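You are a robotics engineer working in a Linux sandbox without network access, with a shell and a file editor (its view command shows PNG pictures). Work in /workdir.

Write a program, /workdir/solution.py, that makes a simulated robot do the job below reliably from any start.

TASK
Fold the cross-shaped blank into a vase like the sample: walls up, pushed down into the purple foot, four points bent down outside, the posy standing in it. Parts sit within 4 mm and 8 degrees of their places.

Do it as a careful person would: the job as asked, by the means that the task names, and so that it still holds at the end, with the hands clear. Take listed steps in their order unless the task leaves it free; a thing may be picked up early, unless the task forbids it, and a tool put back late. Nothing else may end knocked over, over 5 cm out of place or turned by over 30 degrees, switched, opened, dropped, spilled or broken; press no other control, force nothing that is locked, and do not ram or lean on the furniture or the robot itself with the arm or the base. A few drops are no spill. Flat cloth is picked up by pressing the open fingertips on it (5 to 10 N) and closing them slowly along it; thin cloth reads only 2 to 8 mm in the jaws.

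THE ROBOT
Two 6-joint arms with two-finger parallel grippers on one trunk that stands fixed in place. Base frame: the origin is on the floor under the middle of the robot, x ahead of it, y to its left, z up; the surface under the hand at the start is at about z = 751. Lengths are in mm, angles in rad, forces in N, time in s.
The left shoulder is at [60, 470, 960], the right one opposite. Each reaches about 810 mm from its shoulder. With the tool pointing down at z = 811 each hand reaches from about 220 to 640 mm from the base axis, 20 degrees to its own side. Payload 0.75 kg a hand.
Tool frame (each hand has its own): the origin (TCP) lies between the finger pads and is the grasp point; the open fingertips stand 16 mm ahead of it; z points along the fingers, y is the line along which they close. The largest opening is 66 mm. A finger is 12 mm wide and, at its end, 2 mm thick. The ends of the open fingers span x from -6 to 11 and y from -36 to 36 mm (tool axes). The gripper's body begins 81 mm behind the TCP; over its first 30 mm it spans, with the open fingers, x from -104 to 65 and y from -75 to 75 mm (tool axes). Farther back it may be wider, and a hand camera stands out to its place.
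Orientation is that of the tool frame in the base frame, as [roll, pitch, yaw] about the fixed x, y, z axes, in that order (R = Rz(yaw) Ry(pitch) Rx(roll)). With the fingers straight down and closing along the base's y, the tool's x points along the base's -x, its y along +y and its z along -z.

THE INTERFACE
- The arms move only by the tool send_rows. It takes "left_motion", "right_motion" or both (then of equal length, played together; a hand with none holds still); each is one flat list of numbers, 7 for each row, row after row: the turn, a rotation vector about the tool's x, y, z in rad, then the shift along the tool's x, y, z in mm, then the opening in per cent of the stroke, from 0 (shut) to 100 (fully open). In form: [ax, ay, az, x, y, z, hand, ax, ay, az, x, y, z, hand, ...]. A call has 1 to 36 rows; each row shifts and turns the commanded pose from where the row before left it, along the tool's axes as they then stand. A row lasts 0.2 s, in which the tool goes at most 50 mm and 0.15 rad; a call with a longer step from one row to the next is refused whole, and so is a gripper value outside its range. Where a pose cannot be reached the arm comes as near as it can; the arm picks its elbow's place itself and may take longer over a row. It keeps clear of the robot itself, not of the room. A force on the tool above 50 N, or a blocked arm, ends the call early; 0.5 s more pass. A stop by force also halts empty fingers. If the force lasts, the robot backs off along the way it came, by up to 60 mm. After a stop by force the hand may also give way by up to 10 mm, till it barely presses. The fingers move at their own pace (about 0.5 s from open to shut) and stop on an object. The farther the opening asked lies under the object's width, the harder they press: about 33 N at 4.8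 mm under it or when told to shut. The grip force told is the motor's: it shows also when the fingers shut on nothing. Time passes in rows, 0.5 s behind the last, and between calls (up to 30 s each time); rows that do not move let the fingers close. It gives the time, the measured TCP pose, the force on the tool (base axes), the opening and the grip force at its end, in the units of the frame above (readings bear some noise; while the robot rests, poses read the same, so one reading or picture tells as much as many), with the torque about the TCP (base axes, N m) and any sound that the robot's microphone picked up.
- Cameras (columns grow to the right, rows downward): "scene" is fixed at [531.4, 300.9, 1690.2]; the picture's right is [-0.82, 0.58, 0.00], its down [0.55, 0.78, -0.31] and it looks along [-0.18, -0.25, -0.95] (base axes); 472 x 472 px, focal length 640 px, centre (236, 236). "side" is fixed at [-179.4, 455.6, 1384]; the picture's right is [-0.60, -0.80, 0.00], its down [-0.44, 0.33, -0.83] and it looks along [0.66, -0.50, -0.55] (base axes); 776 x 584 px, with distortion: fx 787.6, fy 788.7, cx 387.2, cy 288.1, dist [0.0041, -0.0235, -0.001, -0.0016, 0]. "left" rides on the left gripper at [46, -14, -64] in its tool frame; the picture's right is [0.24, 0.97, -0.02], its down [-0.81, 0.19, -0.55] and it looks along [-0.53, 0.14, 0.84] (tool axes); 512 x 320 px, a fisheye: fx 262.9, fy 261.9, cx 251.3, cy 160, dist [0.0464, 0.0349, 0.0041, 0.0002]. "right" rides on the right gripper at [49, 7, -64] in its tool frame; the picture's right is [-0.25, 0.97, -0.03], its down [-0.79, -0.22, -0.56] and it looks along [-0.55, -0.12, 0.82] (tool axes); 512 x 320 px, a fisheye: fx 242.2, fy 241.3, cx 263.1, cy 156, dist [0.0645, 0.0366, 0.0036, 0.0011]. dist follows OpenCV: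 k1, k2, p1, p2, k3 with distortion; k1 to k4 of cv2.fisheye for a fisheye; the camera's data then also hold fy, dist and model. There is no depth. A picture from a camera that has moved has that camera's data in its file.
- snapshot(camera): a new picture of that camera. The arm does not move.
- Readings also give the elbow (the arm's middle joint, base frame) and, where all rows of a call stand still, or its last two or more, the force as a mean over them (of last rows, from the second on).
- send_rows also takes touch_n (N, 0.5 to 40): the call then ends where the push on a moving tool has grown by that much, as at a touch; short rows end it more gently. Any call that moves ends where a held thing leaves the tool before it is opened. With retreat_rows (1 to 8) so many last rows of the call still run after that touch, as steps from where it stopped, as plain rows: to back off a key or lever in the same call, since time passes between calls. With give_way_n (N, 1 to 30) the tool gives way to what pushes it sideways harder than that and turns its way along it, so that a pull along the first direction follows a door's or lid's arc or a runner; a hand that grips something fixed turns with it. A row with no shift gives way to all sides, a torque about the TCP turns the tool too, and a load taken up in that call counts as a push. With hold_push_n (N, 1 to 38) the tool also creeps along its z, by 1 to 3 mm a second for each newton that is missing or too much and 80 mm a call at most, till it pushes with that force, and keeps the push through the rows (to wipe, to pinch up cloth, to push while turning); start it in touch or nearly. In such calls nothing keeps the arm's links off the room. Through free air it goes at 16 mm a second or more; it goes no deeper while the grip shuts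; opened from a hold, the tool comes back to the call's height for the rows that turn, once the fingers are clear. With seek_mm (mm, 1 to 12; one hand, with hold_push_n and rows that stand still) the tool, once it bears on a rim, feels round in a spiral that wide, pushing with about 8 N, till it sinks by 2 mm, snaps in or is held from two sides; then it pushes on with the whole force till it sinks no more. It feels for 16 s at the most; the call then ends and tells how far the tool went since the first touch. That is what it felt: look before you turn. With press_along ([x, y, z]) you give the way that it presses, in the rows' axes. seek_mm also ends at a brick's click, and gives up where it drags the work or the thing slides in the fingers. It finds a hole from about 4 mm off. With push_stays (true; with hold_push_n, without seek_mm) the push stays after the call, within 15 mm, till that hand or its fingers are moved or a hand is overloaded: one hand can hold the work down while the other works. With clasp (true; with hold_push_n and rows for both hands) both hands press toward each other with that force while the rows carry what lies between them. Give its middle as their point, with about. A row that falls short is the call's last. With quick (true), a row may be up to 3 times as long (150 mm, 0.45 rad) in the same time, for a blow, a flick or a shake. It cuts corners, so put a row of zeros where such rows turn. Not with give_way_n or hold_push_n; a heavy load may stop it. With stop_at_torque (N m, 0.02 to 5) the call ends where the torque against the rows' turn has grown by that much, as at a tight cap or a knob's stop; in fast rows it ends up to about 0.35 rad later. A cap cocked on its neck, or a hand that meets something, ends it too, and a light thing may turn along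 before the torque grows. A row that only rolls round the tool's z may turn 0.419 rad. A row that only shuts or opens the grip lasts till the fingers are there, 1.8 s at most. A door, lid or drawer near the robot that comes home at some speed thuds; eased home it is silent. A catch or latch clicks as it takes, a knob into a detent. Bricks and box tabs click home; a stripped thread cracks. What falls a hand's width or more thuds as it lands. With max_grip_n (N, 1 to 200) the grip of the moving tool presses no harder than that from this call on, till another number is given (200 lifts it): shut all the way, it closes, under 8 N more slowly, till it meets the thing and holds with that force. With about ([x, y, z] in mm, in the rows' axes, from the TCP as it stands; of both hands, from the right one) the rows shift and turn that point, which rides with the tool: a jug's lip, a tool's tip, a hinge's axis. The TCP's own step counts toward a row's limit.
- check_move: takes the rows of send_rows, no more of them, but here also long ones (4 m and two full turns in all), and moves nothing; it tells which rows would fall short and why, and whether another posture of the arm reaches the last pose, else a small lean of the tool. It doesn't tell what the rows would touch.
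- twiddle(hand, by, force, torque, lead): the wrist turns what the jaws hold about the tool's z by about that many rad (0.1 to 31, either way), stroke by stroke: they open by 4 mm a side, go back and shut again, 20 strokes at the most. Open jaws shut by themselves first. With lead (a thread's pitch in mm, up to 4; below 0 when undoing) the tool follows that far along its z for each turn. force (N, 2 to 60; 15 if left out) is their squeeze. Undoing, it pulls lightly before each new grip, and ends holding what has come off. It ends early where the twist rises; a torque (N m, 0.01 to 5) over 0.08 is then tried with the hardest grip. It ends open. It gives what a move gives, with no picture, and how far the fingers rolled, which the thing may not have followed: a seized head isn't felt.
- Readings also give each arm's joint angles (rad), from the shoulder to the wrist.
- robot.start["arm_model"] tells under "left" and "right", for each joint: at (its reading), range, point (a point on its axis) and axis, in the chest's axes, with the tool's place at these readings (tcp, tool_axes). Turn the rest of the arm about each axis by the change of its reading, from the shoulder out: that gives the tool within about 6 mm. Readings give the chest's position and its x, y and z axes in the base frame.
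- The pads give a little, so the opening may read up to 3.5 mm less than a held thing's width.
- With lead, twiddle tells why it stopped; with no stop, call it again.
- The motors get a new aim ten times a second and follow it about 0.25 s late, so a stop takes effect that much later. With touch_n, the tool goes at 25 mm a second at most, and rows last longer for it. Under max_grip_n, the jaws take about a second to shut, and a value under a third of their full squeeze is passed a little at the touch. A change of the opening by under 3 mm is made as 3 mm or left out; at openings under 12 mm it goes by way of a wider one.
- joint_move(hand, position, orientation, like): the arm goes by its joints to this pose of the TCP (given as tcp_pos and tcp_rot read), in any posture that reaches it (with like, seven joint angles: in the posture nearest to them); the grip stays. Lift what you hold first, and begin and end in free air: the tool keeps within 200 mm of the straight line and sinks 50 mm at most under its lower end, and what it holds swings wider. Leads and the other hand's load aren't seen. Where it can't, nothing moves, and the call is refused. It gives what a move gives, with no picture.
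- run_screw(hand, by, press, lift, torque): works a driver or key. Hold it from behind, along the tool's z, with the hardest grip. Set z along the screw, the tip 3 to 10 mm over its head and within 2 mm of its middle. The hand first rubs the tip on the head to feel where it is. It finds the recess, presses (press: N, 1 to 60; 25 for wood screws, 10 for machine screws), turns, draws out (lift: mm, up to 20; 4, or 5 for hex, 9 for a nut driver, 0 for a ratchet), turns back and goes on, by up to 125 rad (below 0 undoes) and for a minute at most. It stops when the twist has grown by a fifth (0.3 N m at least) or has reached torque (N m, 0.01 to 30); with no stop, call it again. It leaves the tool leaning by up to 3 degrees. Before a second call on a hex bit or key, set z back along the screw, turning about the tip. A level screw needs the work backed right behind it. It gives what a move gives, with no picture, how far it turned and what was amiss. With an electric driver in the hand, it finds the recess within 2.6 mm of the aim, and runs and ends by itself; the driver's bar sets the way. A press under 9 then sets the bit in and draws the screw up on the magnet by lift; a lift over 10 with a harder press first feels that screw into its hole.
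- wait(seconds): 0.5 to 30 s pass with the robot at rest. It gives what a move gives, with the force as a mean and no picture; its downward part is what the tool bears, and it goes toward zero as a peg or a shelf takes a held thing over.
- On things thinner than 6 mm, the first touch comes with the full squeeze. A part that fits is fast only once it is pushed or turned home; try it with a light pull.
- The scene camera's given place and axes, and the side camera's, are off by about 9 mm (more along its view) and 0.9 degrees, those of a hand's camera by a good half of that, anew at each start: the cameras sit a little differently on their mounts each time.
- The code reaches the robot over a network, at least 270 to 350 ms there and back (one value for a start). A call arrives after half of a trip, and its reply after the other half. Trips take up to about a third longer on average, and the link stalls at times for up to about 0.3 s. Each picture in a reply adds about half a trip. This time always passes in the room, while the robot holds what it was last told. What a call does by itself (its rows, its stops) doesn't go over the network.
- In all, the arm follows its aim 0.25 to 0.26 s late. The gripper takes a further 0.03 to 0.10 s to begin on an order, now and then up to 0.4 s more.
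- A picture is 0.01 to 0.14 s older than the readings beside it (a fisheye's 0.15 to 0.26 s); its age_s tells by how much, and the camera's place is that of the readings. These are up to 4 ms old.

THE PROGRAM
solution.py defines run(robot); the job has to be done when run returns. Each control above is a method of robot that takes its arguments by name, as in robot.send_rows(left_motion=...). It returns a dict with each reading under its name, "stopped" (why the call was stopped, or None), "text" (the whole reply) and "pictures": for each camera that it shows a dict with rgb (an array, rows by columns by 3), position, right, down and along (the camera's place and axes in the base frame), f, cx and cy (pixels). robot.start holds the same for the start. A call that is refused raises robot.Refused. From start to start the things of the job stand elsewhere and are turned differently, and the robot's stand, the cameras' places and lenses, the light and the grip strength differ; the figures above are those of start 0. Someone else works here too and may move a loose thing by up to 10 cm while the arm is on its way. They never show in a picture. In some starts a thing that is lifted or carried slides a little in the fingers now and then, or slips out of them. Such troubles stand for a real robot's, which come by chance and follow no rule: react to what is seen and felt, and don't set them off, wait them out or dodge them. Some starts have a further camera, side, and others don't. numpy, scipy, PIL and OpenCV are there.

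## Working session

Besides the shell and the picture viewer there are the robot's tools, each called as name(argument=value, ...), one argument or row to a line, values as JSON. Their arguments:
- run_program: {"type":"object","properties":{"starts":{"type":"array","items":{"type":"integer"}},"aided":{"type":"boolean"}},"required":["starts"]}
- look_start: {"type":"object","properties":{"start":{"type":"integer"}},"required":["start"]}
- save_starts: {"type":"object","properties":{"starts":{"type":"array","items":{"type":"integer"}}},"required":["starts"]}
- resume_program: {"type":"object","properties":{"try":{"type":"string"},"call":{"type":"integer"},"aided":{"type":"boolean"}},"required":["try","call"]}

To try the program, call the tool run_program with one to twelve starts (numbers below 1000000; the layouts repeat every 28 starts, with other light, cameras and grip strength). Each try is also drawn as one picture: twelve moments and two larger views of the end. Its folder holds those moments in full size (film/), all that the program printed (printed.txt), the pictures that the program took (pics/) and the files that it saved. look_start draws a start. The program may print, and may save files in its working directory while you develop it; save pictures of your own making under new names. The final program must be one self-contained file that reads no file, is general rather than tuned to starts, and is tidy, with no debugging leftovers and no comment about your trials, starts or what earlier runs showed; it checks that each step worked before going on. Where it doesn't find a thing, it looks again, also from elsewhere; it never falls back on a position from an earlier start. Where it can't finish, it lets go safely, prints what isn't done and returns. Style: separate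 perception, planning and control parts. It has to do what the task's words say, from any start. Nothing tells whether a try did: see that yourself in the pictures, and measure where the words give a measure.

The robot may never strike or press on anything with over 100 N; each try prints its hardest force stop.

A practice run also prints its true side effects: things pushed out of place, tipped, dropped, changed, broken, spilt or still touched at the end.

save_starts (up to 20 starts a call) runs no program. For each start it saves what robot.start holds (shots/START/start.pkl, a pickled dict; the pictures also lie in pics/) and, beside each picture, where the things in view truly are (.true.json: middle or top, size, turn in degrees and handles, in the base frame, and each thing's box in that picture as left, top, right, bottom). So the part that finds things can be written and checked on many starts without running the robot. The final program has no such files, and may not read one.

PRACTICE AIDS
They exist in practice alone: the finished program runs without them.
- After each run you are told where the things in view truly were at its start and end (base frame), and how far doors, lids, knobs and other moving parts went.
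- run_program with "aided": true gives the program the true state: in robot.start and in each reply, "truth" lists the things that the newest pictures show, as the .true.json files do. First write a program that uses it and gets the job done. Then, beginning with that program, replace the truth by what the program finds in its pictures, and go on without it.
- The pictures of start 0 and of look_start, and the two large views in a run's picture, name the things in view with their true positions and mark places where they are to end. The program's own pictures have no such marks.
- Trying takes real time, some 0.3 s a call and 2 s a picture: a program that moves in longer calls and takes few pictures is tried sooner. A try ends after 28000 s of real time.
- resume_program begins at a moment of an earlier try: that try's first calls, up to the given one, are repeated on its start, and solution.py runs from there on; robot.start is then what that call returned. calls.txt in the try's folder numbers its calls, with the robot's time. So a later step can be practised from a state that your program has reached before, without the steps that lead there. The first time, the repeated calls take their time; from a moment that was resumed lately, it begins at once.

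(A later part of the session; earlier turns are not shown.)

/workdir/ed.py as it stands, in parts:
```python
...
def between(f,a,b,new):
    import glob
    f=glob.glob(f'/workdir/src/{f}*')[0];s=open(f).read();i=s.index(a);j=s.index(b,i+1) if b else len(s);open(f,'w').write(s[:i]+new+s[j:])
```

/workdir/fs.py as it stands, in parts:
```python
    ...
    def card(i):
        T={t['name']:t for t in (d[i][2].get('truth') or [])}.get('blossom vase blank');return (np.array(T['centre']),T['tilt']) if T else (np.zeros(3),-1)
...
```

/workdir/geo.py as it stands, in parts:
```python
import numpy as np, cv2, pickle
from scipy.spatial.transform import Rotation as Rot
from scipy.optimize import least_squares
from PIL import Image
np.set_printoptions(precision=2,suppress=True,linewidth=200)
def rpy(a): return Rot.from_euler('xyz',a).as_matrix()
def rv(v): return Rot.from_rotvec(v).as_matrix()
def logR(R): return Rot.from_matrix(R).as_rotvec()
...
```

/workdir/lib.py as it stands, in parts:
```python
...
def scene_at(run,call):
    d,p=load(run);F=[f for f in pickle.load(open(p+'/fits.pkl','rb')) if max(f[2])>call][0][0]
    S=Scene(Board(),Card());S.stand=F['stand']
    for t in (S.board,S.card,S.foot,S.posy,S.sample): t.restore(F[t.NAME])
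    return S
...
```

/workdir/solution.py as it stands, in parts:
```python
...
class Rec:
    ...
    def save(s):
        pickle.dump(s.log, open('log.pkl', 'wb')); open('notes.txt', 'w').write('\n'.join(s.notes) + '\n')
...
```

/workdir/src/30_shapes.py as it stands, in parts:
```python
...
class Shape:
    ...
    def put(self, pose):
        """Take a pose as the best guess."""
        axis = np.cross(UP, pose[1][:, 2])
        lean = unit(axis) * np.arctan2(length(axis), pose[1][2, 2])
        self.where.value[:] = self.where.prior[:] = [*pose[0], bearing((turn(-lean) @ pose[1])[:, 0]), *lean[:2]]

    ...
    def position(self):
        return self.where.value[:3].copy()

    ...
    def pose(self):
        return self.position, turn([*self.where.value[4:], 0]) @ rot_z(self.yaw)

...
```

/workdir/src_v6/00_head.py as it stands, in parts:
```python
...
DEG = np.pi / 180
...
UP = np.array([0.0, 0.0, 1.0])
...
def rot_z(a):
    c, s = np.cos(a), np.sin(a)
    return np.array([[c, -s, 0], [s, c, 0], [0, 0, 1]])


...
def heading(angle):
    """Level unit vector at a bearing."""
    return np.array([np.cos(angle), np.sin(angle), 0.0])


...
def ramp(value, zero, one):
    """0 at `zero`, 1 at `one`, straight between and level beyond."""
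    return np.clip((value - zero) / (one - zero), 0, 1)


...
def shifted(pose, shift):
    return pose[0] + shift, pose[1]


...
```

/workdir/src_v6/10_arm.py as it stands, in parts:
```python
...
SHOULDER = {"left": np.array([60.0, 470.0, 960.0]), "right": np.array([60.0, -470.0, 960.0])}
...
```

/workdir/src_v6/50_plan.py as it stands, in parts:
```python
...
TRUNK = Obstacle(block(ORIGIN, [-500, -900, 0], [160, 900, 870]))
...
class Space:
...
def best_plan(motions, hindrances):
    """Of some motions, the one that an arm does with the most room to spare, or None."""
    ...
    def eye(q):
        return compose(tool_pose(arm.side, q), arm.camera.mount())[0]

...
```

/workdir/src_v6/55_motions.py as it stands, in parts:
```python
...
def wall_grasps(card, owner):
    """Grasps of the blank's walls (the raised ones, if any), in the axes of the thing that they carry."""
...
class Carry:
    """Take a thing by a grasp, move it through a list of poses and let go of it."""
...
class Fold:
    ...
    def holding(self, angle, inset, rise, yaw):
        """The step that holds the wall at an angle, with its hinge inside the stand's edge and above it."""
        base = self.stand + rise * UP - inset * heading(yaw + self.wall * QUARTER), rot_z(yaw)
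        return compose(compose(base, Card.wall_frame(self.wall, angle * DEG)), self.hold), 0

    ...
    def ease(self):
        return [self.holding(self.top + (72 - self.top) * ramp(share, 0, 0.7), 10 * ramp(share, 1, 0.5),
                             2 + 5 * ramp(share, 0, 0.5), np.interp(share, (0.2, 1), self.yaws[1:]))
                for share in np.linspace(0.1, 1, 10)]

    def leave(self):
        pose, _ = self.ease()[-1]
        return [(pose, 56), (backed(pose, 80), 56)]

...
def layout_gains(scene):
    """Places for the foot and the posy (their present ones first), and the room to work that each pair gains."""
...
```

```bash
cd /workdir && cat src/40_control.py
```

```text
# ======================================================================================
# Control
# ======================================================================================

class Arm:
    """One arm. It takes true tool poses and makes up for reading errors and joint friction."""

    FRICTION = np.array([0.33, 0.58, 0.55, 0.15, 0.13, 0.3]) * DEG
    MAX_ROWS = 36

    def __init__(self, rig, side):
        self.rig, self.side = rig, side
        start = rig.robot.start
        self.command = read_pose(start, side)
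        picture = start["pictures"].get(side) or rig.picture(side)
        self.camera = HandCamera(side, compose(invert(self.command), told_pose(picture)))
        self.opening = min(self.gap, FULL_GAP)
        # How far each joint's command must lead its reading to move it down (0) or up (1).
        self.lead = np.array([-self.FRICTION, self.FRICTION])
        self.give = np.zeros(6)

    @property
    def gap(self):
        return self.rig.reading[self.side + "_finger_gap"]

    def readings(self):
        coarse = np.delete(self.rig.reading[self.side + "_joint angles"], 2) * JOINT_SIGNS[self.side]
        if abs(coarse[4]) < 0.1:
            return coarse
        return joint_angles(self.side, read_pose(self.rig.reading, self.side), coarse)

    def joints(self):
        return self.readings() + self.camera.joint_error.value

    def pose(self):
        return tool_pose(self.side, self.joints())

    def posture(self, pose, near=None):
        """The joint angles that bring the tool to a pose, or as near as it reaches."""
        return joint_angles(self.side, within_reach(self.side, pose), self.joints() if near is None else near)

    def strain(self):
        """Each joint's command less its reading."""
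        readings = self.readings()
        return joint_angles(self.side, self.command, readings) - readings

    def send(self, commands, openings, **options):
        """Play motor poses as rows."""
        rows = []
        for command, opening in zip(commands, openings):
            shift, rot = compose(invert(self.command), command)
            pieces = int(max(length(shift) / 48, length(turn_vector(rot)) / 0.145)) + 1
            for left in range(pieces, 0, -1):
                step = blend(self.command, command, 1 / left)
                shift, rot = compose(invert(self.command), step)
                rows.append([*turn_vector(rot), *shift, np.clip(100 * opening / FULL_GAP, 0, 100)])
                self.command = step
            self.command, self.opening = command, opening
        for first in range(0, len(rows), self.MAX_ROWS):
            motion = [float(x) for row in rows[first:first + self.MAX_ROWS] for x in row]
            self.heed(self.rig.call("send_rows", **{self.side + "_motion": motion}, **options))

    def heed(self, reply):
        """Raise a setback if a move has ended early."""
        if reply["stopped"] or "out of reach" in reply["text"]:
            self.command = read_pose(reply, self.side)
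            why = reply["stopped"] or "out of reach"
            raise (Slip if "left the tool" in why else Setback)(f"the {self.side} arm stopped ({why})")

    def drive(self, postures, openings=None, learn=False, push=0.0):
        """Go through true postures, one to a row, with each command leading by the friction."""
        before = self.readings()
        wanted = np.array(postures) - self.camera.joint_error.value
        lead, turning_point = np.clip(self.strain() - self.give, *self.lead), before.copy()
        self.give = joint_give(self.side, postures[-1], -push * UP)
        way, run = np.zeros(6, int), np.zeros(6)
        commands = []
        for q in wanted:
            step = np.where(np.abs(q - turning_point) > 0.04 * DEG, q - turning_point, 0)
            moving = step != 0
            run = np.where(step * run < 0, step, run + step)
            way[moving], turning_point[moving] = step[moving] > 0, q[moving]
            lead[moving] = self.lead[way, np.arange(6)][moving]
            if not commands:
                commands.append(tool_pose(self.side, before + lead + self.give))
            commands.append(tool_pose(self.side, turning_point + lead + self.give))
        openings = [self.opening] * len(wanted) if openings is None else list(openings)
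        self.send(commands, [self.opening] + openings)
        if learn:
            short = np.clip(turning_point - self.readings(), -0.5 * DEG, 0.5 * DEG) * (run != 0)
            self.lead += 0.4 * short
            self.lead[way, np.arange(6)] += 0.45 * short
            band = np.clip((self.lead[1] - self.lead[0]) / 2, 0.4 * self.FRICTION, 1.8 * self.FRICTION)
            self.lead = self.lead.mean(0) + np.array([-band, band])

    def follow(self, steps, speed=60.0, learn=False):
        """Move straight through (pose, opening) steps, at `speed` mm a second, easing into the last."""
        poses, openings = zip(*in_between([(self.pose(), self.opening), *steps], 0.2 * speed))
        postures = [self.joints()]
        for pose in poses[1:]:
            postures.append(self.posture(pose, postures[-1]))
            if joint_room(postures[-1]) < -0.16 or pose_distance(tool_pose(self.side, postures[-1]), pose) > 10:
                raise Setback(f"the way of the {self.side} arm leads out of its reach")
        self.drive(eased(postures), eased(openings), learn)

    def settle(self, pose, tolerance=0.8):
        """Correct the tool in free air until it is at the pose; as the joints stick and slip, ask ever less."""
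        pose, lead = within_reach(self.side, pose), self.lead.copy()
        for slack in tolerance + 0.2 * np.arange(8):
            if pose_distance(self.pose(), pose, 60) < slack:
                return
            self.drive([self.posture(blend(self.pose(), pose, 0.6))], learn=True)
        if pose_distance(self.pose(), pose, 60) > 8:
            self.lead = lead
            raise Setback(f"the {self.side} hand is held up")

    def move(self, pose, speed=60.0, tolerance=0.8):
        self.follow([(pose, self.opening)], speed, learn=True)
        self.settle(pose, tolerance)

    def sink(self, pose, limit):
        """Go down toward a pose in short steps, pushing harder (up to `limit` N) where it is held up."""
        push = 0.0
        for _ in range(60):
            height = self.pose()[0][2]
            if height < pose[0][2] + 0.5 or push > limit:
                break
            lower = shifted(pose, max(height - 2 - pose[0][2], 0) * UP)
            self.drive([self.posture(lower)], push=push)
            gone = height - self.pose()[0][2]
            push = push + 2.5 if gone < 1 else max(push - 1.5 * (gone > 3.5), 0)

    def back_off(self, distance):
        """Draw the tool back along its fingers, as well as the reach allows."""
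        start, path = self.pose(), [self.joints()]
        for way in np.arange(10, distance + 1, 10):
            path.append(self.posture(backed(start, way), path[-1]))
        self.drive(eased(path))

    def swing(self, *postures):
        """Move by the joints through free air."""
        def leg(q):
            shift = length(tool_pose(self.side, q)[0] - tool_pose(self.side, path[-1])[0])
            rows = int(max(shift / 35, np.abs(q - path[-1]).max() / 0.13)) + 1
            return list(np.linspace(path[-1], q, rows + 1)[1:])

        path = [self.joints()]
        for goal in postures:
            if crossing := wrist_crossing(path[-1], goal):
                self.drive(eased(path + leg(crossing[0])))
                self.flip_wrist(crossing[1])
                path = [self.joints()]
                path += leg(crossing[1])
            path += leg(goal)
        self.drive(eased(path))

    def flip_wrist(self, posture):
        """Pass through a straight wrist, where rows can fall short; if that is refused, nothing moves."""
        q = posture - self.camera.joint_error.value
        position, rot = tool_pose(self.side, q)
        like = np.insert(q * JOINT_SIGNS[self.side], 2, 0).tolist()
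        try:
            reply = self.rig.call("joint_move", hand=self.side, position=position.tolist(),
                                  orientation=roll_pitch_yaw(rot), like=like)
        except Setback:
            return
        self.command = position, rot
        self.heed(reply)

    def grip(self, opening, force=None, rows=3):
        options = {} if force is None else {"max_grip_n": force}
        self.send([self.command] * rows, [opening] * rows, **options)

    def look(self):
        view = View(self.camera, self.rig.picture(self.side), self.readings(), self.gap)
        FINGERS.mask(view)
        return view


def wrist_crossing(a, b):
    """Waypoints that keep the rolling joints still while the wrist passes through straight."""
    if a[4] * b[4] >= 0:
        return []
    straight, band = a[4] / (a[4] - b[4]), 0.25 / abs(a[4] - b[4])
    ends = [a + np.clip(straight + side * band, 0, 1) * (b - a) for side in (-1, 1)]
    for q in ends:
        q[3::2] = (a + straight * (b - a))[3::2]
    return ends


def eased(path):
    """A path without its first point, and with its last step spread over three rows."""
    last = path[-1] - path[-2]
    return list(path[1:-1]) + [path[-1] - share * last for share in (0.4, 0.1, 0.0)]


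class Rig:
    """The robot with its arms and cameras."""

    def __init__(self, robot):
        self.robot, self.reading = robot, robot.start
        self.arms = {side: Arm(self, side) for side in SIDES}
        self.cameras = [FixedCamera(name) for name in ("scene", "side")
                        if name == "scene" or name in robot.start["pictures"]]

    def call(self, control, **arguments):
        try:
            self.reading = getattr(self.robot, control)(**arguments)
        except self.robot.Refused as refusal:
            raise Setback(f"{control} was refused: {refusal}") from refusal
        return self.reading

    def picture(self, name):
        return self.robot.snapshot(camera=name)["pictures"][name]

    def overviews(self):
        """New views from the cameras in the room, with the arms marked in them."""
        views = [View(camera, self.picture(camera.name)) for camera in self.cameras]
        for view, arm in itertools.product(views, self.arms.values()):
            view.hide(place(arm.pose(), hand_points(arm.gap)), 13)
            view.hide(link_points(arm.side, arm.joints()), 27)
        return views
```

```bash
cd /workdir && sed -n 122,130p runs/049_start476002/calls.txt | cut -c1-150; cat > dev/rel.py <<'EOF'
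import numpy as np
from PIL import Image
def run(robot):
    def show(tag,r):
        T={t['name']:t for t in r.get('truth') or []};b=T.get('blossom vase blank')
        print(tag,r.get('left_finger_gap'),r.get('left_grip_force'),b and (b['centre'],b['tilt']),[T[n]['now'] for n in T if n.endswith('wall')])
    def grip(g,rows=1,**k):
        r=robot.send_rows(left_motion=[0,0,0,0,0,0,g/0.66]*rows,**k);show(f'g{g}',r)
    show('start',robot.start)
    ims=[robot.snapshot(camera='left')['pictures']['left']['rgb']]
    for g,k in STEPS:
        grip(g,3,**k)
        ims.append(robot.snapshot(camera='left')['pictures']['left']['rgb'])
    Image.fromarray(np.hstack(ims)).save('rel.png')
    show('back',robot.send_rows(left_motion=[0,0,0,0,0,-10,56/0.66]*8))
EOF
(cat dev/rel.py; echo "STEPS=[(56,{})]") > solution.py
```

```text
122 365.9 s snapshot
123 366.4 s snapshot
124 366.9 s snapshot
125 373.4 s send_rows
126 382.3 s wait
127 385.7 s send_rows
128 387.5 s send_rows
129 390.4 s send_rows
130 392.6 s send_rows
```

resume_program(
  try="049_start476002",
  call=127,
  aided=true,
)

```text
start 476002: the program ran to its end; ended at 391 s after 4 calls; force stops 0; side effects: none; picture: runs/050_start476002/film.png
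truly, at the start (base frame, mm): purple vase foot middle [499.0, -54.0, 786.0], turned 78.0 degrees; blossom vase blank middle [534.0, 181.0, 798.0], turned 67.0 degrees; paper posy middle [487.0, -196.0, 854.0], turned 1.0 degrees; green origami paper middle [702.0, 713.0, 760.0], its own corners [[628.0, 789.0, 763.0], [626.0, 639.0, 760.0], [776.0, 637.0, 763.0], [778.0, 787.0, 760.0]], 100% lying open; red origami paper middle [713.0, 508.0, 760.0], its own corners [[628.0, 571.0, 760.0], [650.0, 423.0, 763.0], [798.0, 445.0, 760.0], [776.0, 593.0, 763.0]], 100% lying open
truly, at the end (base frame, mm): purple vase foot middle [499.0, -54.0, 786.0], turned 78.0 degrees; blossom vase blank middle [516.0, 236.0, 792.0], turned -88.0 degrees; paper posy middle [487.0, -196.0, 854.0], turned 1.0 degrees; blossom vase blank right point middle [514.0, 271.0, 886.0], turned to -0.0 degrees (shut -122.0, open 0.0); blossom vase blank right wall middle [515.0, 245.0, 846.0], turned to 59.0 degrees (shut 90.0, open 0.0); blossom vase blank front point middle [445.0, 300.0, 824.0], turned to -0.0 degrees (shut -122.0, open 0.0); blossom vase blank front wall middle [470.0, 263.0, 806.0], turned to 60.8 degrees (shut 90.0, open 0.0); blossom vase blank back wall middle [559.0, 267.0, 806.0], turned to 60.0 degrees (shut 90.0, open 0.0); blossom vase blank back point middle [581.0, 305.0, 824.0], turned to 0.0 degrees (shut -122.0, open 0.0); blossom vase blank left wall middle [514.0, 285.0, 768.0], turned to 63.9 degrees (shut 90.0, open 0.0); blossom vase blank left point middle [512.0, 333.0, 768.0], turned to -0.7 degrees (shut -122.0, open 0.0); folding board middle [542.0, 29.0, 779.0], turned -86.0 degrees; crumpled green paper ball middle [678.0, 403.0, 773.0],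 turned -136.0 degrees; cotton swab middle [839.0, 174.0, 797.0], turned 15.0 degrees; cotton swab middle [838.0, 167.0, 797.0], turned 20.0 degrees; cotton swab middle [843.0, 176.0, 797.0], turned -1.0 degrees
truly, parts that move: blossom vase blank back point turns from -122 (shut) to 0 (open) degrees: -0 at the start, -0 to -0 on the way, 0 at the end; blossom vase blank back wall turns from 90 (shut) to 0 (open) degrees: -0.1 at the start, -0.1 to 109.2 on the way, 60 at the end; blossom vase blank right point turns from -122 (shut) to 0 (open) degrees: -0 at the start, -0 to -0 on the way, -0 at the end; blossom vase blank right wall turns from 90 (shut) to 0 (open) degrees: -0.2 at the start, -0.2 to 108.8 on the way, 59 at the end; blossom vase blank left wall turns from 90 (shut) to 0 (open) degrees: -0.1 at the start, -1.4 to 107.9 on the way, 63.9 at the end; blossom vase blank left point turns from -122 (shut) to 0 (open) degrees: -0 at the start, -0.8 to -0 on the way, -0.7 at the end; blossom vase blank front wall turns from 90 (shut) to 0 (open) degrees: -0.1 at the start, -0.3 to 108.6 on the way, 60.8 at the end; blossom vase blank front point turns from -122 (shut) to 0 (open) degrees: -0 at the start, -0 to -0 on the way, -0 at the end
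start 0.1 27.5 ([532.0, 180.0, 801.0], 6) [66.4, 60.6, 61.2, 59.6]
g56 55.8 0.1 ([528.0, 201.0, 799.0], 3) [64.5, 60.3, 60.8, 58.5]
back 55.8 0.0 ([516.0, 236.0, 792.0], 64) [59.0, 60.8, 60.0, 63.9]
```

```bash
cd /workdir && (cat dev/rel.py; echo "STEPS=[(14,{}),(28,{}),(42,{}),(56,{})]") > solution.py
```

```text
(no output)
```

resume_program(
  try="049_start476002",
  call=127,
  aided=true,
)

```text
start 476002: the program ran to its end; ended at 398 s after 10 calls; force stops 0; side effects: none; picture: runs/051_start476002/film.png
truly, at the start (base frame, mm): purple vase foot middle [499.0, -54.0, 786.0], turned 78.0 degrees; blossom vase blank middle [534.0, 181.0, 798.0], turned 67.0 degrees; paper posy middle [487.0, -196.0, 854.0], turned 1.0 degrees; green origami paper middle [702.0, 713.0, 760.0], its own corners [[628.0, 789.0, 763.0], [626.0, 639.0, 760.0], [776.0, 637.0, 763.0], [778.0, 787.0, 760.0]], 100% lying open; red origami paper middle [713.0, 508.0, 760.0], its own corners [[628.0, 571.0, 760.0], [650.0, 423.0, 763.0], [798.0, 445.0, 760.0], [776.0, 593.0, 763.0]], 100% lying open
truly, at the end (base frame, mm): purple vase foot middle [499.0, -54.0, 786.0], turned 78.0 degrees; blossom vase blank middle [528.0, 192.0, 798.0], turned -81.0 degrees; paper posy middle [487.0, -196.0, 854.0], turned 1.0 degrees; blossom vase blank left point middle [518.0, 259.0, 872.0], turned to -0.8 degrees (shut -122.0, open 0.0); blossom vase blank front point middle [462.0, 181.0, 872.0], turned to -0.0 degrees (shut -122.0, open 0.0); blossom vase blank left wall middle [521.0, 236.0, 830.0], turned to 60.7 degrees (shut 90.0, open 0.0); blossom vase blank back point middle [596.0, 203.0, 872.0], turned to 0.0 degrees (shut -122.0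, open 0.0); blossom vase blank front wall middle [485.0, 185.0, 831.0], turned to 60.8 degrees (shut 90.0, open 0.0); blossom vase blank back wall middle [572.0, 199.0, 830.0], turned to 60.3 degrees (shut 90.0, open 0.0); blossom vase blank right point middle [540.0, 123.0, 871.0], turned to -0.0 degrees (shut -122.0, open 0.0); blossom vase blank right wall middle [536.0, 148.0, 830.0], turned to 58.6 degrees (shut 90.0, open 0.0); folding board middle [542.0, 29.0, 779.0], turned -86.0 degrees; crumpled green paper ball middle [678.0, 403.0, 773.0], turned -136.0 degrees; cotton swab middle [839.0, 174.0, 797.0], turned 15.0 degrees; cotton swab middle [838.0, 167.0, 797.0], turned 20.0 degrees; cotton swab middle [843.0, 176.0, 797.0], turned -1.0 degrees
truly, parts that move: blossom vase blank left point turns from -122 (shut) to 0 (open) degrees: -0.5 at the start, -0.8 to -0.5 on the way, -0.8 at the end; blossom vase blank left wall turns from 90 (shut) to 0 (open) degrees: 66.4 at the start, 60.7 to 66.4 on the way, 60.7 at the end; blossom vase blank back wall turns from 90 (shut) to 0 (open) degrees: 60.6 at the start, 60.3 to 60.6 on the way, 60.3 at the end; blossom vase blank front wall turns from 90 (shut) to 0 (open) degrees: 61.2 at the start, 60.8 to 61.2 on the way, 60.8 at the end; blossom vase blank back point turns from -122 (shut) to 0 (open) degrees: 0 at the start, 0 to 0 on the way, 0 at the end; blossom vase blank front point turns from -122 (shut) to 0 (open) degrees: -0 at the start, -0 to -0 on the way, -0 at the end; blossom vase blank right wall turns from 90 (shut) to 0 (open) degrees: 59.6 at the start, 58.6 to 59.6 on the way, 58.6 at the end; blossom vase blank right point turns from -122 (shut) to 0 (open) degrees: -0 at the start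, -0 to -0 on the way, -0 at the end
start 0.1 27.5 ([532.0, 180.0, 801.0], 6) [66.4, 60.6, 61.2, 59.6]
g14 14.1 0.1 ([530.0, 193.0, 803.0], 12) [65.4, 60.4, 60.9, 58.8]
g28 28.1 0.1 ([529.0, 193.0, 801.0], 7) [64.7, 60.4, 60.9, 58.8]
g42 42.1 0.1 ([529.0, 194.0, 799.0], 2) [64.3, 60.4, 60.9, 58.8]
g56 56.1 0.0 ([529.0, 194.0, 798.0], 0) [62.9, 60.4, 60.9, 58.8]
back 56.1 0.1 ([528.0, 192.0, 798.0], 0) [60.7, 60.8, 60.3, 58.6]
```

```bash
cd /workdir && python -c "
from PIL import Image;import numpy as np,glob
a=np.array(Image.open('runs/050_start476002/rel.png'));b=np.array(Image.open('runs/051_start476002/rel.png'))
s=np.hstack([a,b[:,512:]]);s=(255*(s/255)**0.6).astype('uint8');Image.fromarray(np.vstack([s[:,:1536],s[:,1536:]])).save('v/a.png')"
```

```text
(no output)
```

View /workdir/v/a.png

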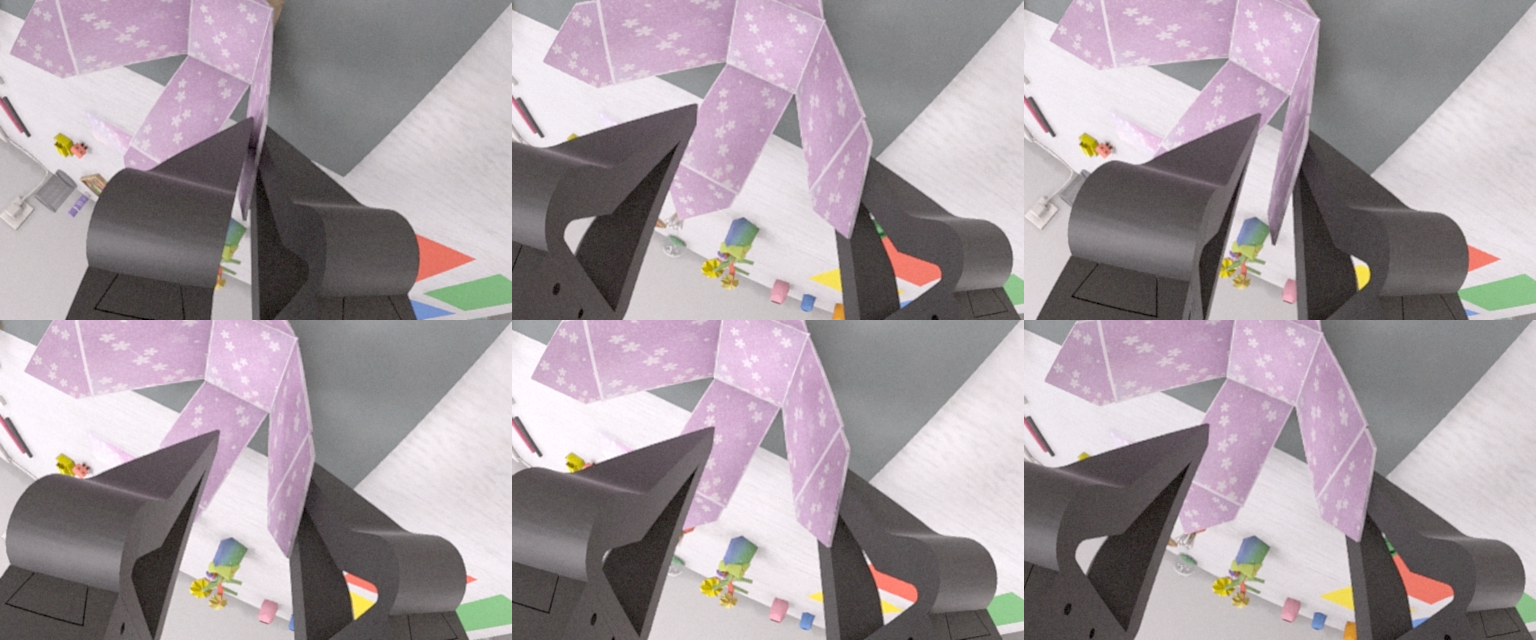

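```bash
cd /workdir && python - <<'EOF'
s=open('dev/rel.py').read()
s=s.replace("    for g,k in STEPS:","""    from scipy.spatial.transform import Rotation as R
    d=R.from_euler('xyz',robot.start['left_tcp_rot']).as_matrix().T@[0,0,-1.0];z0=robot.start['left_tcp_pos'][2]
    for _ in range(14):
        r=robot.send_rows(left_motion=[0,0,0,*map(float,1.5*d),0]);show(f"dz {r['left_tcp_pos'][2]-z0:.1f}",r)
        if r['left_tcp_pos'][2]<z0-DOWN: break
    for g,k in STEPS:""")
open('dev/rel2.py','w').write(s)
EOF
(cat dev/rel2.py; echo "DOWN=3.2;STEPS=[(56,{})]") > solution.py
```

```text
(no output)
```

resume_program(
  try="049_start476002",
  call=127,
  aided=true,
)

```text
start 476002: the program ran to its end; ended at 404 s after 16 calls; force stops 0; side effects: none; picture: runs/052_start476002/film.png
truly, at the start (base frame, mm): purple vase foot middle [499.0, -54.0, 786.0], turned 78.0 degrees; blossom vase blank middle [534.0, 181.0, 798.0], turned 67.0 degrees; paper posy middle [487.0, -196.0, 854.0], turned 1.0 degrees; green origami paper middle [702.0, 713.0, 760.0], its own corners [[628.0, 789.0, 763.0], [626.0, 639.0, 760.0], [776.0, 637.0, 763.0], [778.0, 787.0, 760.0]], 100% lying open; red origami paper middle [713.0, 508.0, 760.0], its own corners [[628.0, 571.0, 760.0], [650.0, 423.0, 763.0], [798.0, 445.0, 760.0], [776.0, 593.0, 763.0]], 100% lying open
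truly, at the end (base frame, mm): purple vase foot middle [499.0, -54.0, 786.0], turned 78.0 degrees; blossom vase blank middle [536.0, 178.0, 798.0], turned -82.0 degrees; paper posy middle [487.0, -196.0, 854.0], turned 1.0 degrees; blossom vase blank left point middle [527.0, 244.0, 873.0], turned to -0.9 degrees (shut -122.0, open 0.0); blossom vase blank front point middle [470.0, 168.0, 873.0], turned to -0.0 degrees (shut -122.0, open 0.0); blossom vase blank left wall middle [530.0, 221.0, 831.0], turned to 61.4 degrees (shut 90.0, open 0.0); blossom vase blank front wall middle [493.0, 171.0, 831.0], turned to 61.2 degrees (shut 90.0, open 0.0); blossom vase blank back point middle [603.0, 187.0, 872.0], turned to 0.0 degrees (shut -122.0, open 0.0); blossom vase blank back wall middle [580.0, 184.0, 830.0], turned to 60.6 degrees (shut 90.0, open 0.0); blossom vase blank right point middle [546.0, 109.0, 871.0], turned to -0.0 degrees (shut -122.0, open 0.0); blossom vase blank right wall middle [542.0, 133.0, 830.0], turned to 59.5 degrees (shut 90.0, open 0.0); folding board middle [542.0, 29.0, 779.0], turned -86.0 degrees; crumpled green paper ball middle [678.0, 403.0, 773.0], turned -136.0 degrees; cotton swab middle [836.0, 167.0, 797.0], turned -99.0 degrees; cotton swab middle [839.0, 174.0, 797.0], turned 15.0 degrees; cotton swab middle [838.0, 167.0, 797.0], turned 20.0 degrees
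truly, parts that move: blossom vase blank left point turns from -122 (shut) to 0 (open) degrees: -0.5 at the start, -0.9 to -0.5 on the way, -0.9 at the end; blossom vase blank left wall turns from 90 (shut) to 0 (open) degrees: 66.4 at the start, 61.4 to 69.6 on the way, 61.4 at the end; blossom vase blank back wall turns from 90 (shut) to 0 (open) degrees: 60.6 at the start, 60.6 to 60.6 on the way, 60.6 at the end; blossom vase blank front wall turns from 90 (shut) to 0 (open) degrees: 61.2 at the start, 61.2 to 61.2 on the way, 61.2 at the end; blossom vase blank back point turns from -122 (shut) to 0 (open) degrees: 0 at the start, 0 to 0 on the way, 0 at the end; blossom vase blank front point turns from -122 (shut) to 0 (open) degrees: -0 at the start, -0 to -0 on the way, -0 at the end; blossom vase blank right wall turns from 90 (shut) to 0 (open) degrees: 59.6 at the start, 59.5 to 59.6 on the way, 59.5 at the end; blossom vase blank right point turns from -122 (shut) to 0 (open) degrees: -0 at the start, -0 to -0 on the way, -0 at the end
start 0.1 27.5 ([532.0, 180.0, 801.0], 6) [66.4, 60.6, 61.2, 59.6]
dz -0.4 0.1 27.8 ([532.0, 180.0, 801.0], 5) [66.8, 60.6, 61.2, 59.6]
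dz -0.3 0.1 27.3 ([533.0, 180.0, 801.0], 6) [66.5, 60.6, 61.2, 59.6]
dz -0.1 0.1 28.0 ([533.0, 180.0, 801.0], 6) [66.1, 60.6, 61.2, 59.6]
dz -0.6 0.1 27.4 ([533.0, 180.0, 801.0], 5) [66.6, 60.6, 61.2, 59.6]
dz -0.1 0.1 28.2 ([534.0, 179.0, 801.0], 6) [65.9, 60.6, 61.2, 59.6]
dz -0.1 0.1 27.6 ([535.0, 179.0, 801.0], 6) [65.6, 60.6, 61.2, 59.6]
dz -1.7 0.1 27.4 ([534.0, 179.0, 800.0], 4) [67.1, 60.6, 61.2, 59.6]
dz -1.5 0.1 27.8 ([535.0, 179.0, 800.0], 5) [66.7, 60.6, 61.2, 59.6]
dz -1.3 0.1 27.7 ([536.0, 178.0, 800.0], 5) [66.2, 60.6, 61.2, 59.6]
dz -1.2 0.1 28.0 ([536.0, 178.0, 800.0], 5) [66.2, 60.6, 61.2, 59.6]
dz -2.8 0.1 27.3 ([536.0, 178.0, 800.0], 4) [67.8, 60.6, 61.2, 59.6]
dz -4.3 0.1 28.0 ([536.0, 178.0, 799.0], 2) [69.6, 60.6, 61.2, 59.6]
g56 55.8 0.1 ([536.0, 178.0, 798.0], 0) [61.4, 60.6, 61.2, 59.5]
back 55.8 0.0 ([536.0, 178.0, 798.0], 0) [61.4, 61.2, 60.6, 59.5]
```

```bash
cd /workdir && python - <<'EOF'
from ed import *
between('55','    def ease(self):','    def leave(self):','''    def ease(self):
        """Steps that let the wall spring back, turn the blank just above the stand, and set it down."""
        turning = [self.holding(self.top + (72 - self.top) * ramp(share, 0, 0.7), 10 * ramp(share, 1, 0.5),
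                                2 + 5 * ramp(share, 0, 0.5), np.interp(share, (0.2, 1), self.yaws[1:]))
                   for share in np.linspace(0.1, 1, 10)]
        return turning + [self.holding(72, 0, 2, self.yaws[2])]

''')
EOF
grep -n -A12 "def ease" src/55_motions.py | head -16
cat > t26.py <<'EOF'
from sim import *
S=scene_at('049_start476002',267);S.card.put((S.stand,rot_z(S.card.yaw)))
print(S.stand,S.foot.position,S.posy.position)
for z,name in ((S.stand[2],'stand'),(S.foot.position[2]+31+40,'foot')):
  for r in range(620,800,20):
    n=0
    for yaw in range(0,90,10):
        S.card.put((np.array([*(SHOULDER['left']+r*heading(-50*DEG))[:2],z]),rot_z(yaw*DEG)))
        p=S.card.pose()
        n+=bool(best_plan([Carry(g,[p,shifted(p,12*UP)]) for g in wall_grasps(S.card,S.card)],[TRUNK]))
    print(name,r,n,end=' | ')
  print()
for c in (143,181):
    S=scene_at('049_start476002',c)
    if c==143: S.posy.put((np.array([479,-191,769.]),np.eye(3)))
    feet,posies,g=layout_gains(S);i,j=np.unravel_index(g.argmax(),g.shape);print(c,S.foot.position,S.posy.position,S.card.position,'->',feet[i],posies[j],g.max())
EOF
timeout 500 python t26.py
```

```text
194:    def ease(self):
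195-        """Steps that let the wall spring back, turn the blank just above the stand, and set it down."""
196-        turning = [self.holding(self.top + (72 - self.top) * ramp(share, 0, 0.7), 10 * ramp(share, 1, 0.5),
197-                                2 + 5 * ramp(share, 0, 0.5), np.interp(share, (0.2, 1), self.yaws[1:]))
198-                   for share in np.linspace(0.1, 1, 10)]
199-        return turning + [self.holding(72, 0, 2, self.yaws[2])]
200-
201-    def leave(self):
202-        pose, _ = self.ease()[-1]
203-        return [(pose, 56), (backed(pose, 80), 56)]
204-
205-    def steps(self):
206-        return self.reach() + self.crease() + self.ease() + self.leave()
[532.64 178.73 799.89] [ 480.5  -123.84  769.41] [472.79  34.52 769.96]
stand 620 9 | stand 640 9 | stand 660 9 | stand 680 9 | stand 700 9 | stand 720 9 | stand 740 9 | stand 760 9 | stand 780 9 | 
foot 620 9 | foot 640 9 | foot 660 9 | foot 680 9 | foot 700 9 | foot 720 9 | foot 740 9 | foot 760 9 | foot 780 9 | 
143 [494.02 -56.92 769.9 ] [ 479. -191.  769.] [513.75 235.63 792.36] -> [460.98 274.55 769.2 ] [476.78 -29.04 769.38] 89.57619693540454
181 [ 481.95 -124.64  783.04] [472.79  34.52 769.96] [513.75 235.63 792.36] -> [460.98 274.55 769.2 ] [472.79  34.52 769.96] 7.130673255028647
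```

```bash
cd /workdir && cat src/60_skills.py && sed -n '/^class Scene/,$p' src/35_find.py
```

```text
# ======================================================================================
# Skills: looking, reaching and carrying
# ======================================================================================

class Worker:
    """Joins perception, planning and control."""

    def __init__(self, robot):
        self.rig = Rig(robot)
        self.scene, self.calibrated = None, False
        self.last_alarm, self.tries_at_point = ORIGIN, np.zeros(4, int)
        self.chance = np.random.default_rng(0)

    def hindrances(self):
        return obstacles(self.scene) if self.scene else [TRUNK, ALL_THINGS]

    def swing_to(self, arm, posture):
        if np.abs(posture - arm.joints()).max() > 0.03:
            arm.swing(*Space(arm.side, self.hindrances(), arm.opening).route(arm.joints(), posture))

    def park(self, but=None):
        for arm in self.rig.arms.values():
            if arm is not but:
                self.swing_to(arm, rest_posture(arm.side))

    def travel(self, arm, posture, opening):
        """Bring one arm to a posture in free air, with the other out of the way."""
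        self.park(but=arm)
        arm.opening = min(arm.opening, opening)
        self.swing_to(arm, posture)
        if abs(opening - arm.gap) > 3:
            arm.grip(opening)

    def view_from(self, arm, posture):
        self.travel(arm, posture, FULL_GAP)
        return arm.look()

    def tour(self, arm, target, distances, count):
        """Views of about a point from several very different postures, other ones each time."""
        target = target + self.chance.uniform(-15, 15, 3)
        for posture in most_varied(viewpoints(arm, self.hindrances(), target, distances), count):
            yield self.view_from(arm, posture)

    def half_of_board(self, arm):
        """The middle of the board's half on an arm's side."""
        return min(self.scene.board.world([[0, 100, 30], [0, -100, 30]]),
                   key=lambda point: length(point - SHOULDER[arm.side]))

    def first_views(self):
        """Views in which to seek the board: from the room, and then from high up by the hands."""
        yield from self.rig.overviews()
        for arm in self.rig.arms.values():
            yield from self.tour(arm, np.array([400, SHOULDER[arm.side][1] / 4, TABLE_HEIGHT]), (480,), 3)

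    def survey(self):
        """Find all things, and calibrate the cameras and arms on them."""
        self.scene = None
        self.park()
        self.scene = next((scene for scene in map(Scene.begun_from, self.first_views()) if scene), None)
        if not self.scene:
            raise Setback("the board with the blank was not found")
        scene, calibration = self.scene, Calibration(self.scene)
        calibration.add(self.rig.overviews())
        for arm in self.rig.arms.values():
            views = list(self.tour(arm, self.half_of_board(arm), (350, 420), 3))
            if not views or not seat_camera(arm.camera, views):
                raise Setback(f"the {arm.side} camera does not show its fingers")
            calibration.add(views)
        for thing in (scene.sample, scene.foot, scene.posy):
            if not scene.locate(thing, calibration.views):
                raise Setback(f"the {thing.NAME} was not found")
        calibration.refine([scene.foot, scene.posy])
        for arm in reversed(self.rig.arms.values()):
            calibration.add(self.tour(arm, self.half_of_board(arm), (200, 270), 4))
            if calibration.count(arm.camera) < 4:
                raise Setback(f"the {arm.side} arm could not be calibrated")
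        calibration.refine([])
        self.calibrated = True

    def note_changes(self, views, *but):
        """Follow up any loose thing that views no longer show in its place."""
        for thing in self.scene.loose:
            if thing not in but and not self.scene.unmoved(thing, views):
                self.scene.doubt(thing)
                self.scene.locate(thing, views)

    def close_views(self, thing, count):
        """Views of a thing by the arm that is at work, or else by the other."""
        views = []
        for arm in sorted(self.rig.arms.values(), key=lambda arm: length(arm.pose()[0] - thing.position)):
            while len(views) < count:
                posture = best_viewpoint(arm, self.scene, thing, views)
                if posture is None:
                    break
                views.append(self.view_from(arm, posture))
        return views

    def seek(self, thing):
        """Look for a thing all over the table."""
        self.park()
        views = self.rig.overviews()
        for arm in self.rig.arms.values():
            views += self.tour(arm, self.half_of_board(arm), (350, 420), 3)
        self.note_changes(views, thing)
        if not self.scene.locate(thing, views):
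            raise Setback(f"the {thing.NAME} was not found")

    def inspect(self, thing):
        """Measure a thing, and what forms one piece with it, from close by."""
        scene, things, expected = self.scene, self.scene.together(thing), thing.position
        views = self.close_views(things[-1], 2) + self.rig.overviews()
        scene.follow_board(views)
        lost = [part for part in things if not scene.locate(part, views)]
        self.note_changes(views, *things)
        if lost:
            self.seek(lost[0])
        if length(thing.position - expected) < (10 if lost else 50):
            for part in things:
                scene.doubtful.pop(part, None)

    def refresh(self):
        """Make sure of where all things are."""
        for _ in range(8):
            if not self.scene.doubtful:
                return
            self.inspect(next(iter(self.scene.doubtful)))
        raise Setback("the things could not be measured")

    def approach(self, plan, thing):
        """Go to the start of a motion on a thing, and make sure that the thing is still there."""
        if not plan:
            raise Setback(f"neither arm has a free way to the {thing.NAME}")
        arm, (pose, opening) = self.rig.arms[plan.side], plan.motion.steps()[0]
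        self.travel(arm, plan.posture, opening)
        arm.settle(pose, 2)
        views = [arm.look(), *self.rig.overviews()]
        self.note_changes(views, *self.scene.together(thing))
        if not self.scene.unmoved(thing, views) and pose_distance(thing.pose(), self.last_alarm, 30) > 3:
            self.last_alarm = thing.pose()
            self.note_changes(views)
        if self.scene.doubtful:
            raise Setback("something was moved")
        self.scene.doubt(thing)
        return arm, plan.motion

    def carry(self, plan, thing, into=None):
        """Bring a thing along its planned path, whose end may lie in another thing; failing that, put it back."""
        def let_go(at):
            self.scene.move(thing, at)
            arm.grip(grasp.opening, 200)
            arm.follow([(backed(arm.pose(), grasp.approach), grasp.opening)], 50)

        arm, carry = self.approach(plan, thing)
        grasp, way = carry.grasp, [(pose, 0) for pose, _ in carry.steps()[1:-2]]
        arm.move(way[0][0], 40)
        arm.grip(0, grasp.force, rows=7)
        if not grasp.gaps[0] <= arm.gap <= grasp.gaps[1]:
            raise Setback(f"the fingers missed the {thing.NAME}")
        try:
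            arm.follow(way[1:], 70)
            self.set_down(arm, thing, carry, into)
        except Slip:
            raise
        except Setback:
            reached = np.argmin([pose_distance(arm.pose(), pose) for pose, _ in way])
            arm.follow(way[reached::-1], 50)
            let_go(carry.path[0])
            raise
        let_go(carry.path[-1])

    def see_held(self, arm, thing, hold):
        """Measure a thing that should be in the hand with the tool at `hold`; tells whether it is there."""
        scene, views = self.scene, [arm.look(), *self.rig.overviews()]
        scene.move(thing, compose(arm.pose(), invert(hold)))
        held = scene.locate(thing, views, anywhere=False) or scene.unmoved(thing, views)
        self.note_changes(views, *scene.load(thing))
        return held

    def set_down(self, arm, thing, carry, into):
        """Lower a held thing onto its goal, allowing for how it now sits in the hand."""
        scene, (over, goal) = self.scene, carry.path[-2:]
        if not self.see_held(arm, thing, carry.grasp.pose):
            raise Setback(f"the {thing.NAME} is not seen in the hand")
        crowding = [other for other in scene.doubtful if other is not thing and apart(other.position, goal[0]) < 90]
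        if into in scene.doubtful or crowding:
            raise Setback("something was moved")
        down, height = compose(goal, compose(invert(thing.pose()), arm.pose())), over[0][2] - goal[0][2]
        for above in (height, 8) if height > 30 else (height,):
            arm.move(shifted(down, above * UP), 30)
        arm.follow([(down, 0)], 30)

    def withdraw(self):
        """Let go, draw the hands back from whatever they touch, and park the arms."""
        for arm in self.rig.arms.values():
            if self.calibrated and arm.pose()[0][2] < self.scene.board.position[2] + 270:
                arm.grip(max(arm.opening, min(arm.gap + 14, FULL_GAP)), 200)
                arm.back_off(80)
        if self.calibrated:
            self.note_changes(self.rig.overviews())
        self.park()


class Scene:
    """What is known of the things on the table."""

    def __init__(self, board, card):
        self.board, self.card, self.stand = board, card, card.position
        self.foot, self.posy, self.sample = Foot(), Posy(), Sample()
        self.loose = (self.foot, self.card, self.posy)
        # Things that must be measured again, each with those of its hinges that may have moved.
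        self.doubtful = {}

    @classmethod
    def begun_from(cls, view):
        """The board and the flat blank on its stand as one view shows them, or None."""
        board, card = spot_board(view), Card()
        if not board:
            return None
        tops = board.world(grid(np.arange(-90, 91, 6), np.arange(-276, 277, 6), [Board.STAND_HEIGHT]))
        fitting = Fitting(card, [view], *likely_poses(card, [view], tops, card.stances(), QUARTER))
        card.put(fitting.pose)
        return cls(board, card) if fitting.support > 0.5 else None

    def floor(self, points):
        """Points dropped onto the board or the table."""
        heights = self.board.position[2] - Board.THICKNESS * (self.board.margin(points) < -12)
        return np.concatenate([points[..., :2], heights[..., None]], -1)

    def follow_board(self, views):
        """Measure the board anew in views from the room: it can slide, with the stand and the sample on it."""
        board, before = self.board, self.board.pose()
        board.put(before)
        board.where.spread[:] = Fitting.GROUNDED
        outlines = fit([(view, board) for view in views if view.gap is None], [board.where])
        if support(outlines) < 0.5 or pose_distance(before, board.pose()) < 2.5:
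            board.put(before)
        change = compose(board.pose(), invert(before))
        self.stand = place(change, self.stand)
        self.sample.put(compose(change, self.sample.pose()))

    @staticmethod
    def unmoved(thing, views):
        """Whether views show a thing where it is thought to be, or too little of that place to tell."""
        spans = [np.clip(6 * view.lens.focal[0] // length(view.pose()[0] - thing.position), 4, 14) for view in views]
        outlines = [Outline(view, thing, span) for view, span in zip(views, spans)]
        return sum(o.matches(0.8 * o.span) - 0.6 * len(o.expected) for o in outlines) > -8

    def fitting(self, thing, views, guess, hinges):
        """A fitting from a guess; a foot or sample that is well on the board stands flat on it."""
        position, rot = guess
        on_board = self.board.margin(position) > 20 and position[2] < self.board.position[2] + 7
        if on_board and thing in (self.foot, self.sample):
            return Fitting(thing, views, (self.floor(position), rot_z(bearing(rot[:, 0]))), spread=Fitting.GROUNDED)
        return Fitting(thing, views, guess, hinges)

    def track(self, thing, views, hinges):
        """Fittings of a thing that is about where it is thought to be; deep in the foot, the blank is centred."""
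        position, rot = thing.pose()
        if thing is self.card and self.deep_in_foot(thing):
            centred = self.foot.world(self.height_in_foot(thing) * UP), rot_z(self.square_to_foot(thing))
            return [Fitting(thing, views, centred, hinges, Fitting.CENTRED)]
        nearby = position + grid(np.arange(-20, 21, 5), np.arange(-20, 21, 5), [0])
        guesses = [(position, rot)] + likely_poses(thing, views, nearby, [(rot, 0)], thing.PERIOD)
        return [self.fitting(thing, views, guess, hinges) for guess in guesses]

    def search(self, thing, views, hinges):
        """Fittings of a thing that may rest anywhere on the board or, if it is loose, round it."""
        floor = self.floor(self.board.world(grid(np.arange(-200, 321, 8), np.arange(-440, 441, 8), [0])))
        free = self.board.margin(floor) > 0 if thing is self.sample else length(floor - self.sample.position) > 65
        floor = floor[free]
        if thing is self.card:
            for top in (self.stand, self.foot.position + 25 * UP):
                floor[length((floor - top)[:, :2]) < 35, 2] = top[2]
        guesses = likely_poses(thing, views, floor, thing.stances(), 2 * np.pi, 3)
        return [self.fitting(thing, views, guess, hinges) for guess in guesses]

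    def locate(self, thing, views, anywhere=True):
        """Bring a thing's pose up to date, with what stands in it; tells whether the views show it."""
        hinges = self.doubtful.get(thing, ())
        fittings = self.track(thing, views, hinges) if thing.position.any() else []
        if anywhere and not any(fitting.support > 0.6 for fitting in fittings):
            fittings += self.search(thing, views, hinges)
        if thing is not self.sample:
            fittings = [fitting for fitting in fittings if apart(fitting.pose[0], self.sample.position) > 50]
        best = max(fittings, key=lambda fitting: fitting.score, default=None)
        if not best or best.support < 0.45 or best.score <= 0:
            return False
        self.move(thing, best.pose)
        thing.restore(best.values)
        return True

    def load(self, thing):
        """A thing with all that is carried along with it."""
        return self.together(thing) if thing is self.foot else [thing]

    def move(self, thing, pose):
        """Take a pose as the best guess for a thing; its load goes along."""
        change = compose(pose, invert(thing.pose()))
        for part in self.load(thing):
            part.put(compose(change, part.pose()))

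    def height_in_foot(self, thing):
        return thing.position[2] - self.foot.position[2]

    def in_foot(self, thing):
        x, y, z = unplace(self.foot.pose(), thing.position)
        return bool(thing.position.any()) and np.hypot(x, y) < 15 and z < Foot.HEIGHT + 8

    def deep_in_foot(self, thing):
        return self.in_foot(thing) and self.height_in_foot(thing) < Foot.SEAT + 9

    def square_to_foot(self, thing):
        """The yaw nearest to a thing's own at which it is square to the foot."""
        return thing.yaw + wrap(self.foot.yaw - thing.yaw, QUARTER)

    def together(self, thing):
        """The things that form one piece with a thing, the foot first."""
        piece = [other for other in self.loose if self.in_foot(other)]
        return piece if thing in piece else [thing]

    def doubt(self, thing, hinges=()):
        self.doubtful[thing] = sorted({*self.doubtful.get(thing, ()), *hinges})


# ======================================================================================
# Perception: calibration
# ======================================================================================

def seat_camera(camera, views):
    """Find how a hand's camera sits on its mount from views of the open fingers; tells whether they fit."""
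    backdrop = np.sqrt(np.mean([view.maps["bright"] for view in views], axis=0))
    camera.error.value[:] = 0
    eye, rot = camera.mount()
    samples = FINGERS.rim(views[0], 3)
    samples = samples[samples[:, 0, 2] > -20]
    at, inward = samples[:, 0], inward_as_seen(samples, eye)
    for step, margin in ((2.0, 1.5), (0.8, 0.7)):
        shifts = np.arange(-10, 11) * step
        tries = camera.error.value[:3] + grid(shifts, shifts, shifts)
        inner, outer = (views[0].lens.pixels((at + offset * inward - eye) @ rot - tries[:, None])
                        for offset in (margin, -margin))
        contrasts = sample(backdrop, outer, 0) - sample(backdrop, inner, 0)
        best = contrasts.sum(1).argmax()
        camera.error.value[:3] = tries[best]
    fit([(view, FINGERS) for view in views], [camera.error])
    for view in views:
        FINGERS.mask(view)
    return np.mean(contrasts[best] > 0.2) > 0.6


def aim_roughly(view, scene, reach):
    """Turn a view by up to `reach` until the board and the blank lie where it shows them."""
    spots = scene.board.world(grid(np.arange(-130, 131, 20), np.arange(-320, 321, 20), [0]))
    on_board = scene.board.margin(spots) > 0
    contrast = view.maps["board"] - view.maps["table"]
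    signs = [(spots[on_board], contrast * (1 - view.coloured)), (spots[~on_board], -contrast),
             (scene.card.world(scene.card.spots()[0][1]), 3 * view.evidence("card"))]
    best = np.zeros(3)
    for step, count in ((reach / 7, 7), (reach / 18, 2)):
        tilts = np.arange(-count, count + 1) * step
        tries = best + grid(tilts, tilts, np.array([-2.5, 0, 2.5]) * step)
        turns = np.array([turn(vector) for vector in tries])
        scores = sum(sample(image * view.clear, view.lens.pixels(unplace(view.pose(), points) @ turns), 0).sum(1)
                     for points, image in signs)
        best = tries[scores.argmax()]
    view.play.value[3:] += best


class Calibration:
    """Fits the errors of cameras and joint readings together with the things' poses."""

    def __init__(self, scene):
        self.scene, self.views, self.outlines = scene, [], []
        self.things = [scene.board, scene.card]

    def count(self, camera):
        return sum(view.camera is camera for view in self.views)

    def pairs(self, views):
        return [(view, shape) for view in views for shape in self.things + [FINGERS] * (view.gap is not None)]

    def unknowns(self, views):
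        return [thing.where for thing in self.things] + list(dict.fromkeys(u for v in views for u in v.unknowns))

    def add(self, views):
        for view in views:
            self.add_view(view)
            self.scene.stand = self.scene.card.position

    def add_view(self, view):
        """Take in a view, unless the board and the blank cannot be made out in it."""
        free = self.unknowns(self.views + [view])
        before = [unknown.value.copy() for unknown in free]
        first = self.count(view.camera) == 0
        aim_roughly(view, self.scene, (3 if view.gap is None else 10 if first else 6) * DEG)
        outlines = fit(self.pairs([view]), free, (12, 6, 3), self.outlines)
        if support(outlines[:2]) > 0.4:
            self.views.append(view)
            self.outlines += outlines
        else:
            for unknown, value in zip(free, before):
                unknown.value[:] = value

    def refine(self, things):
        """Fit all views anew, with further things in them."""
        self.things += things
        self.outlines = fit(self.pairs(self.views), self.unknowns(self.views), (4, 3))
        self.scene.stand = self.scene.card.position
```

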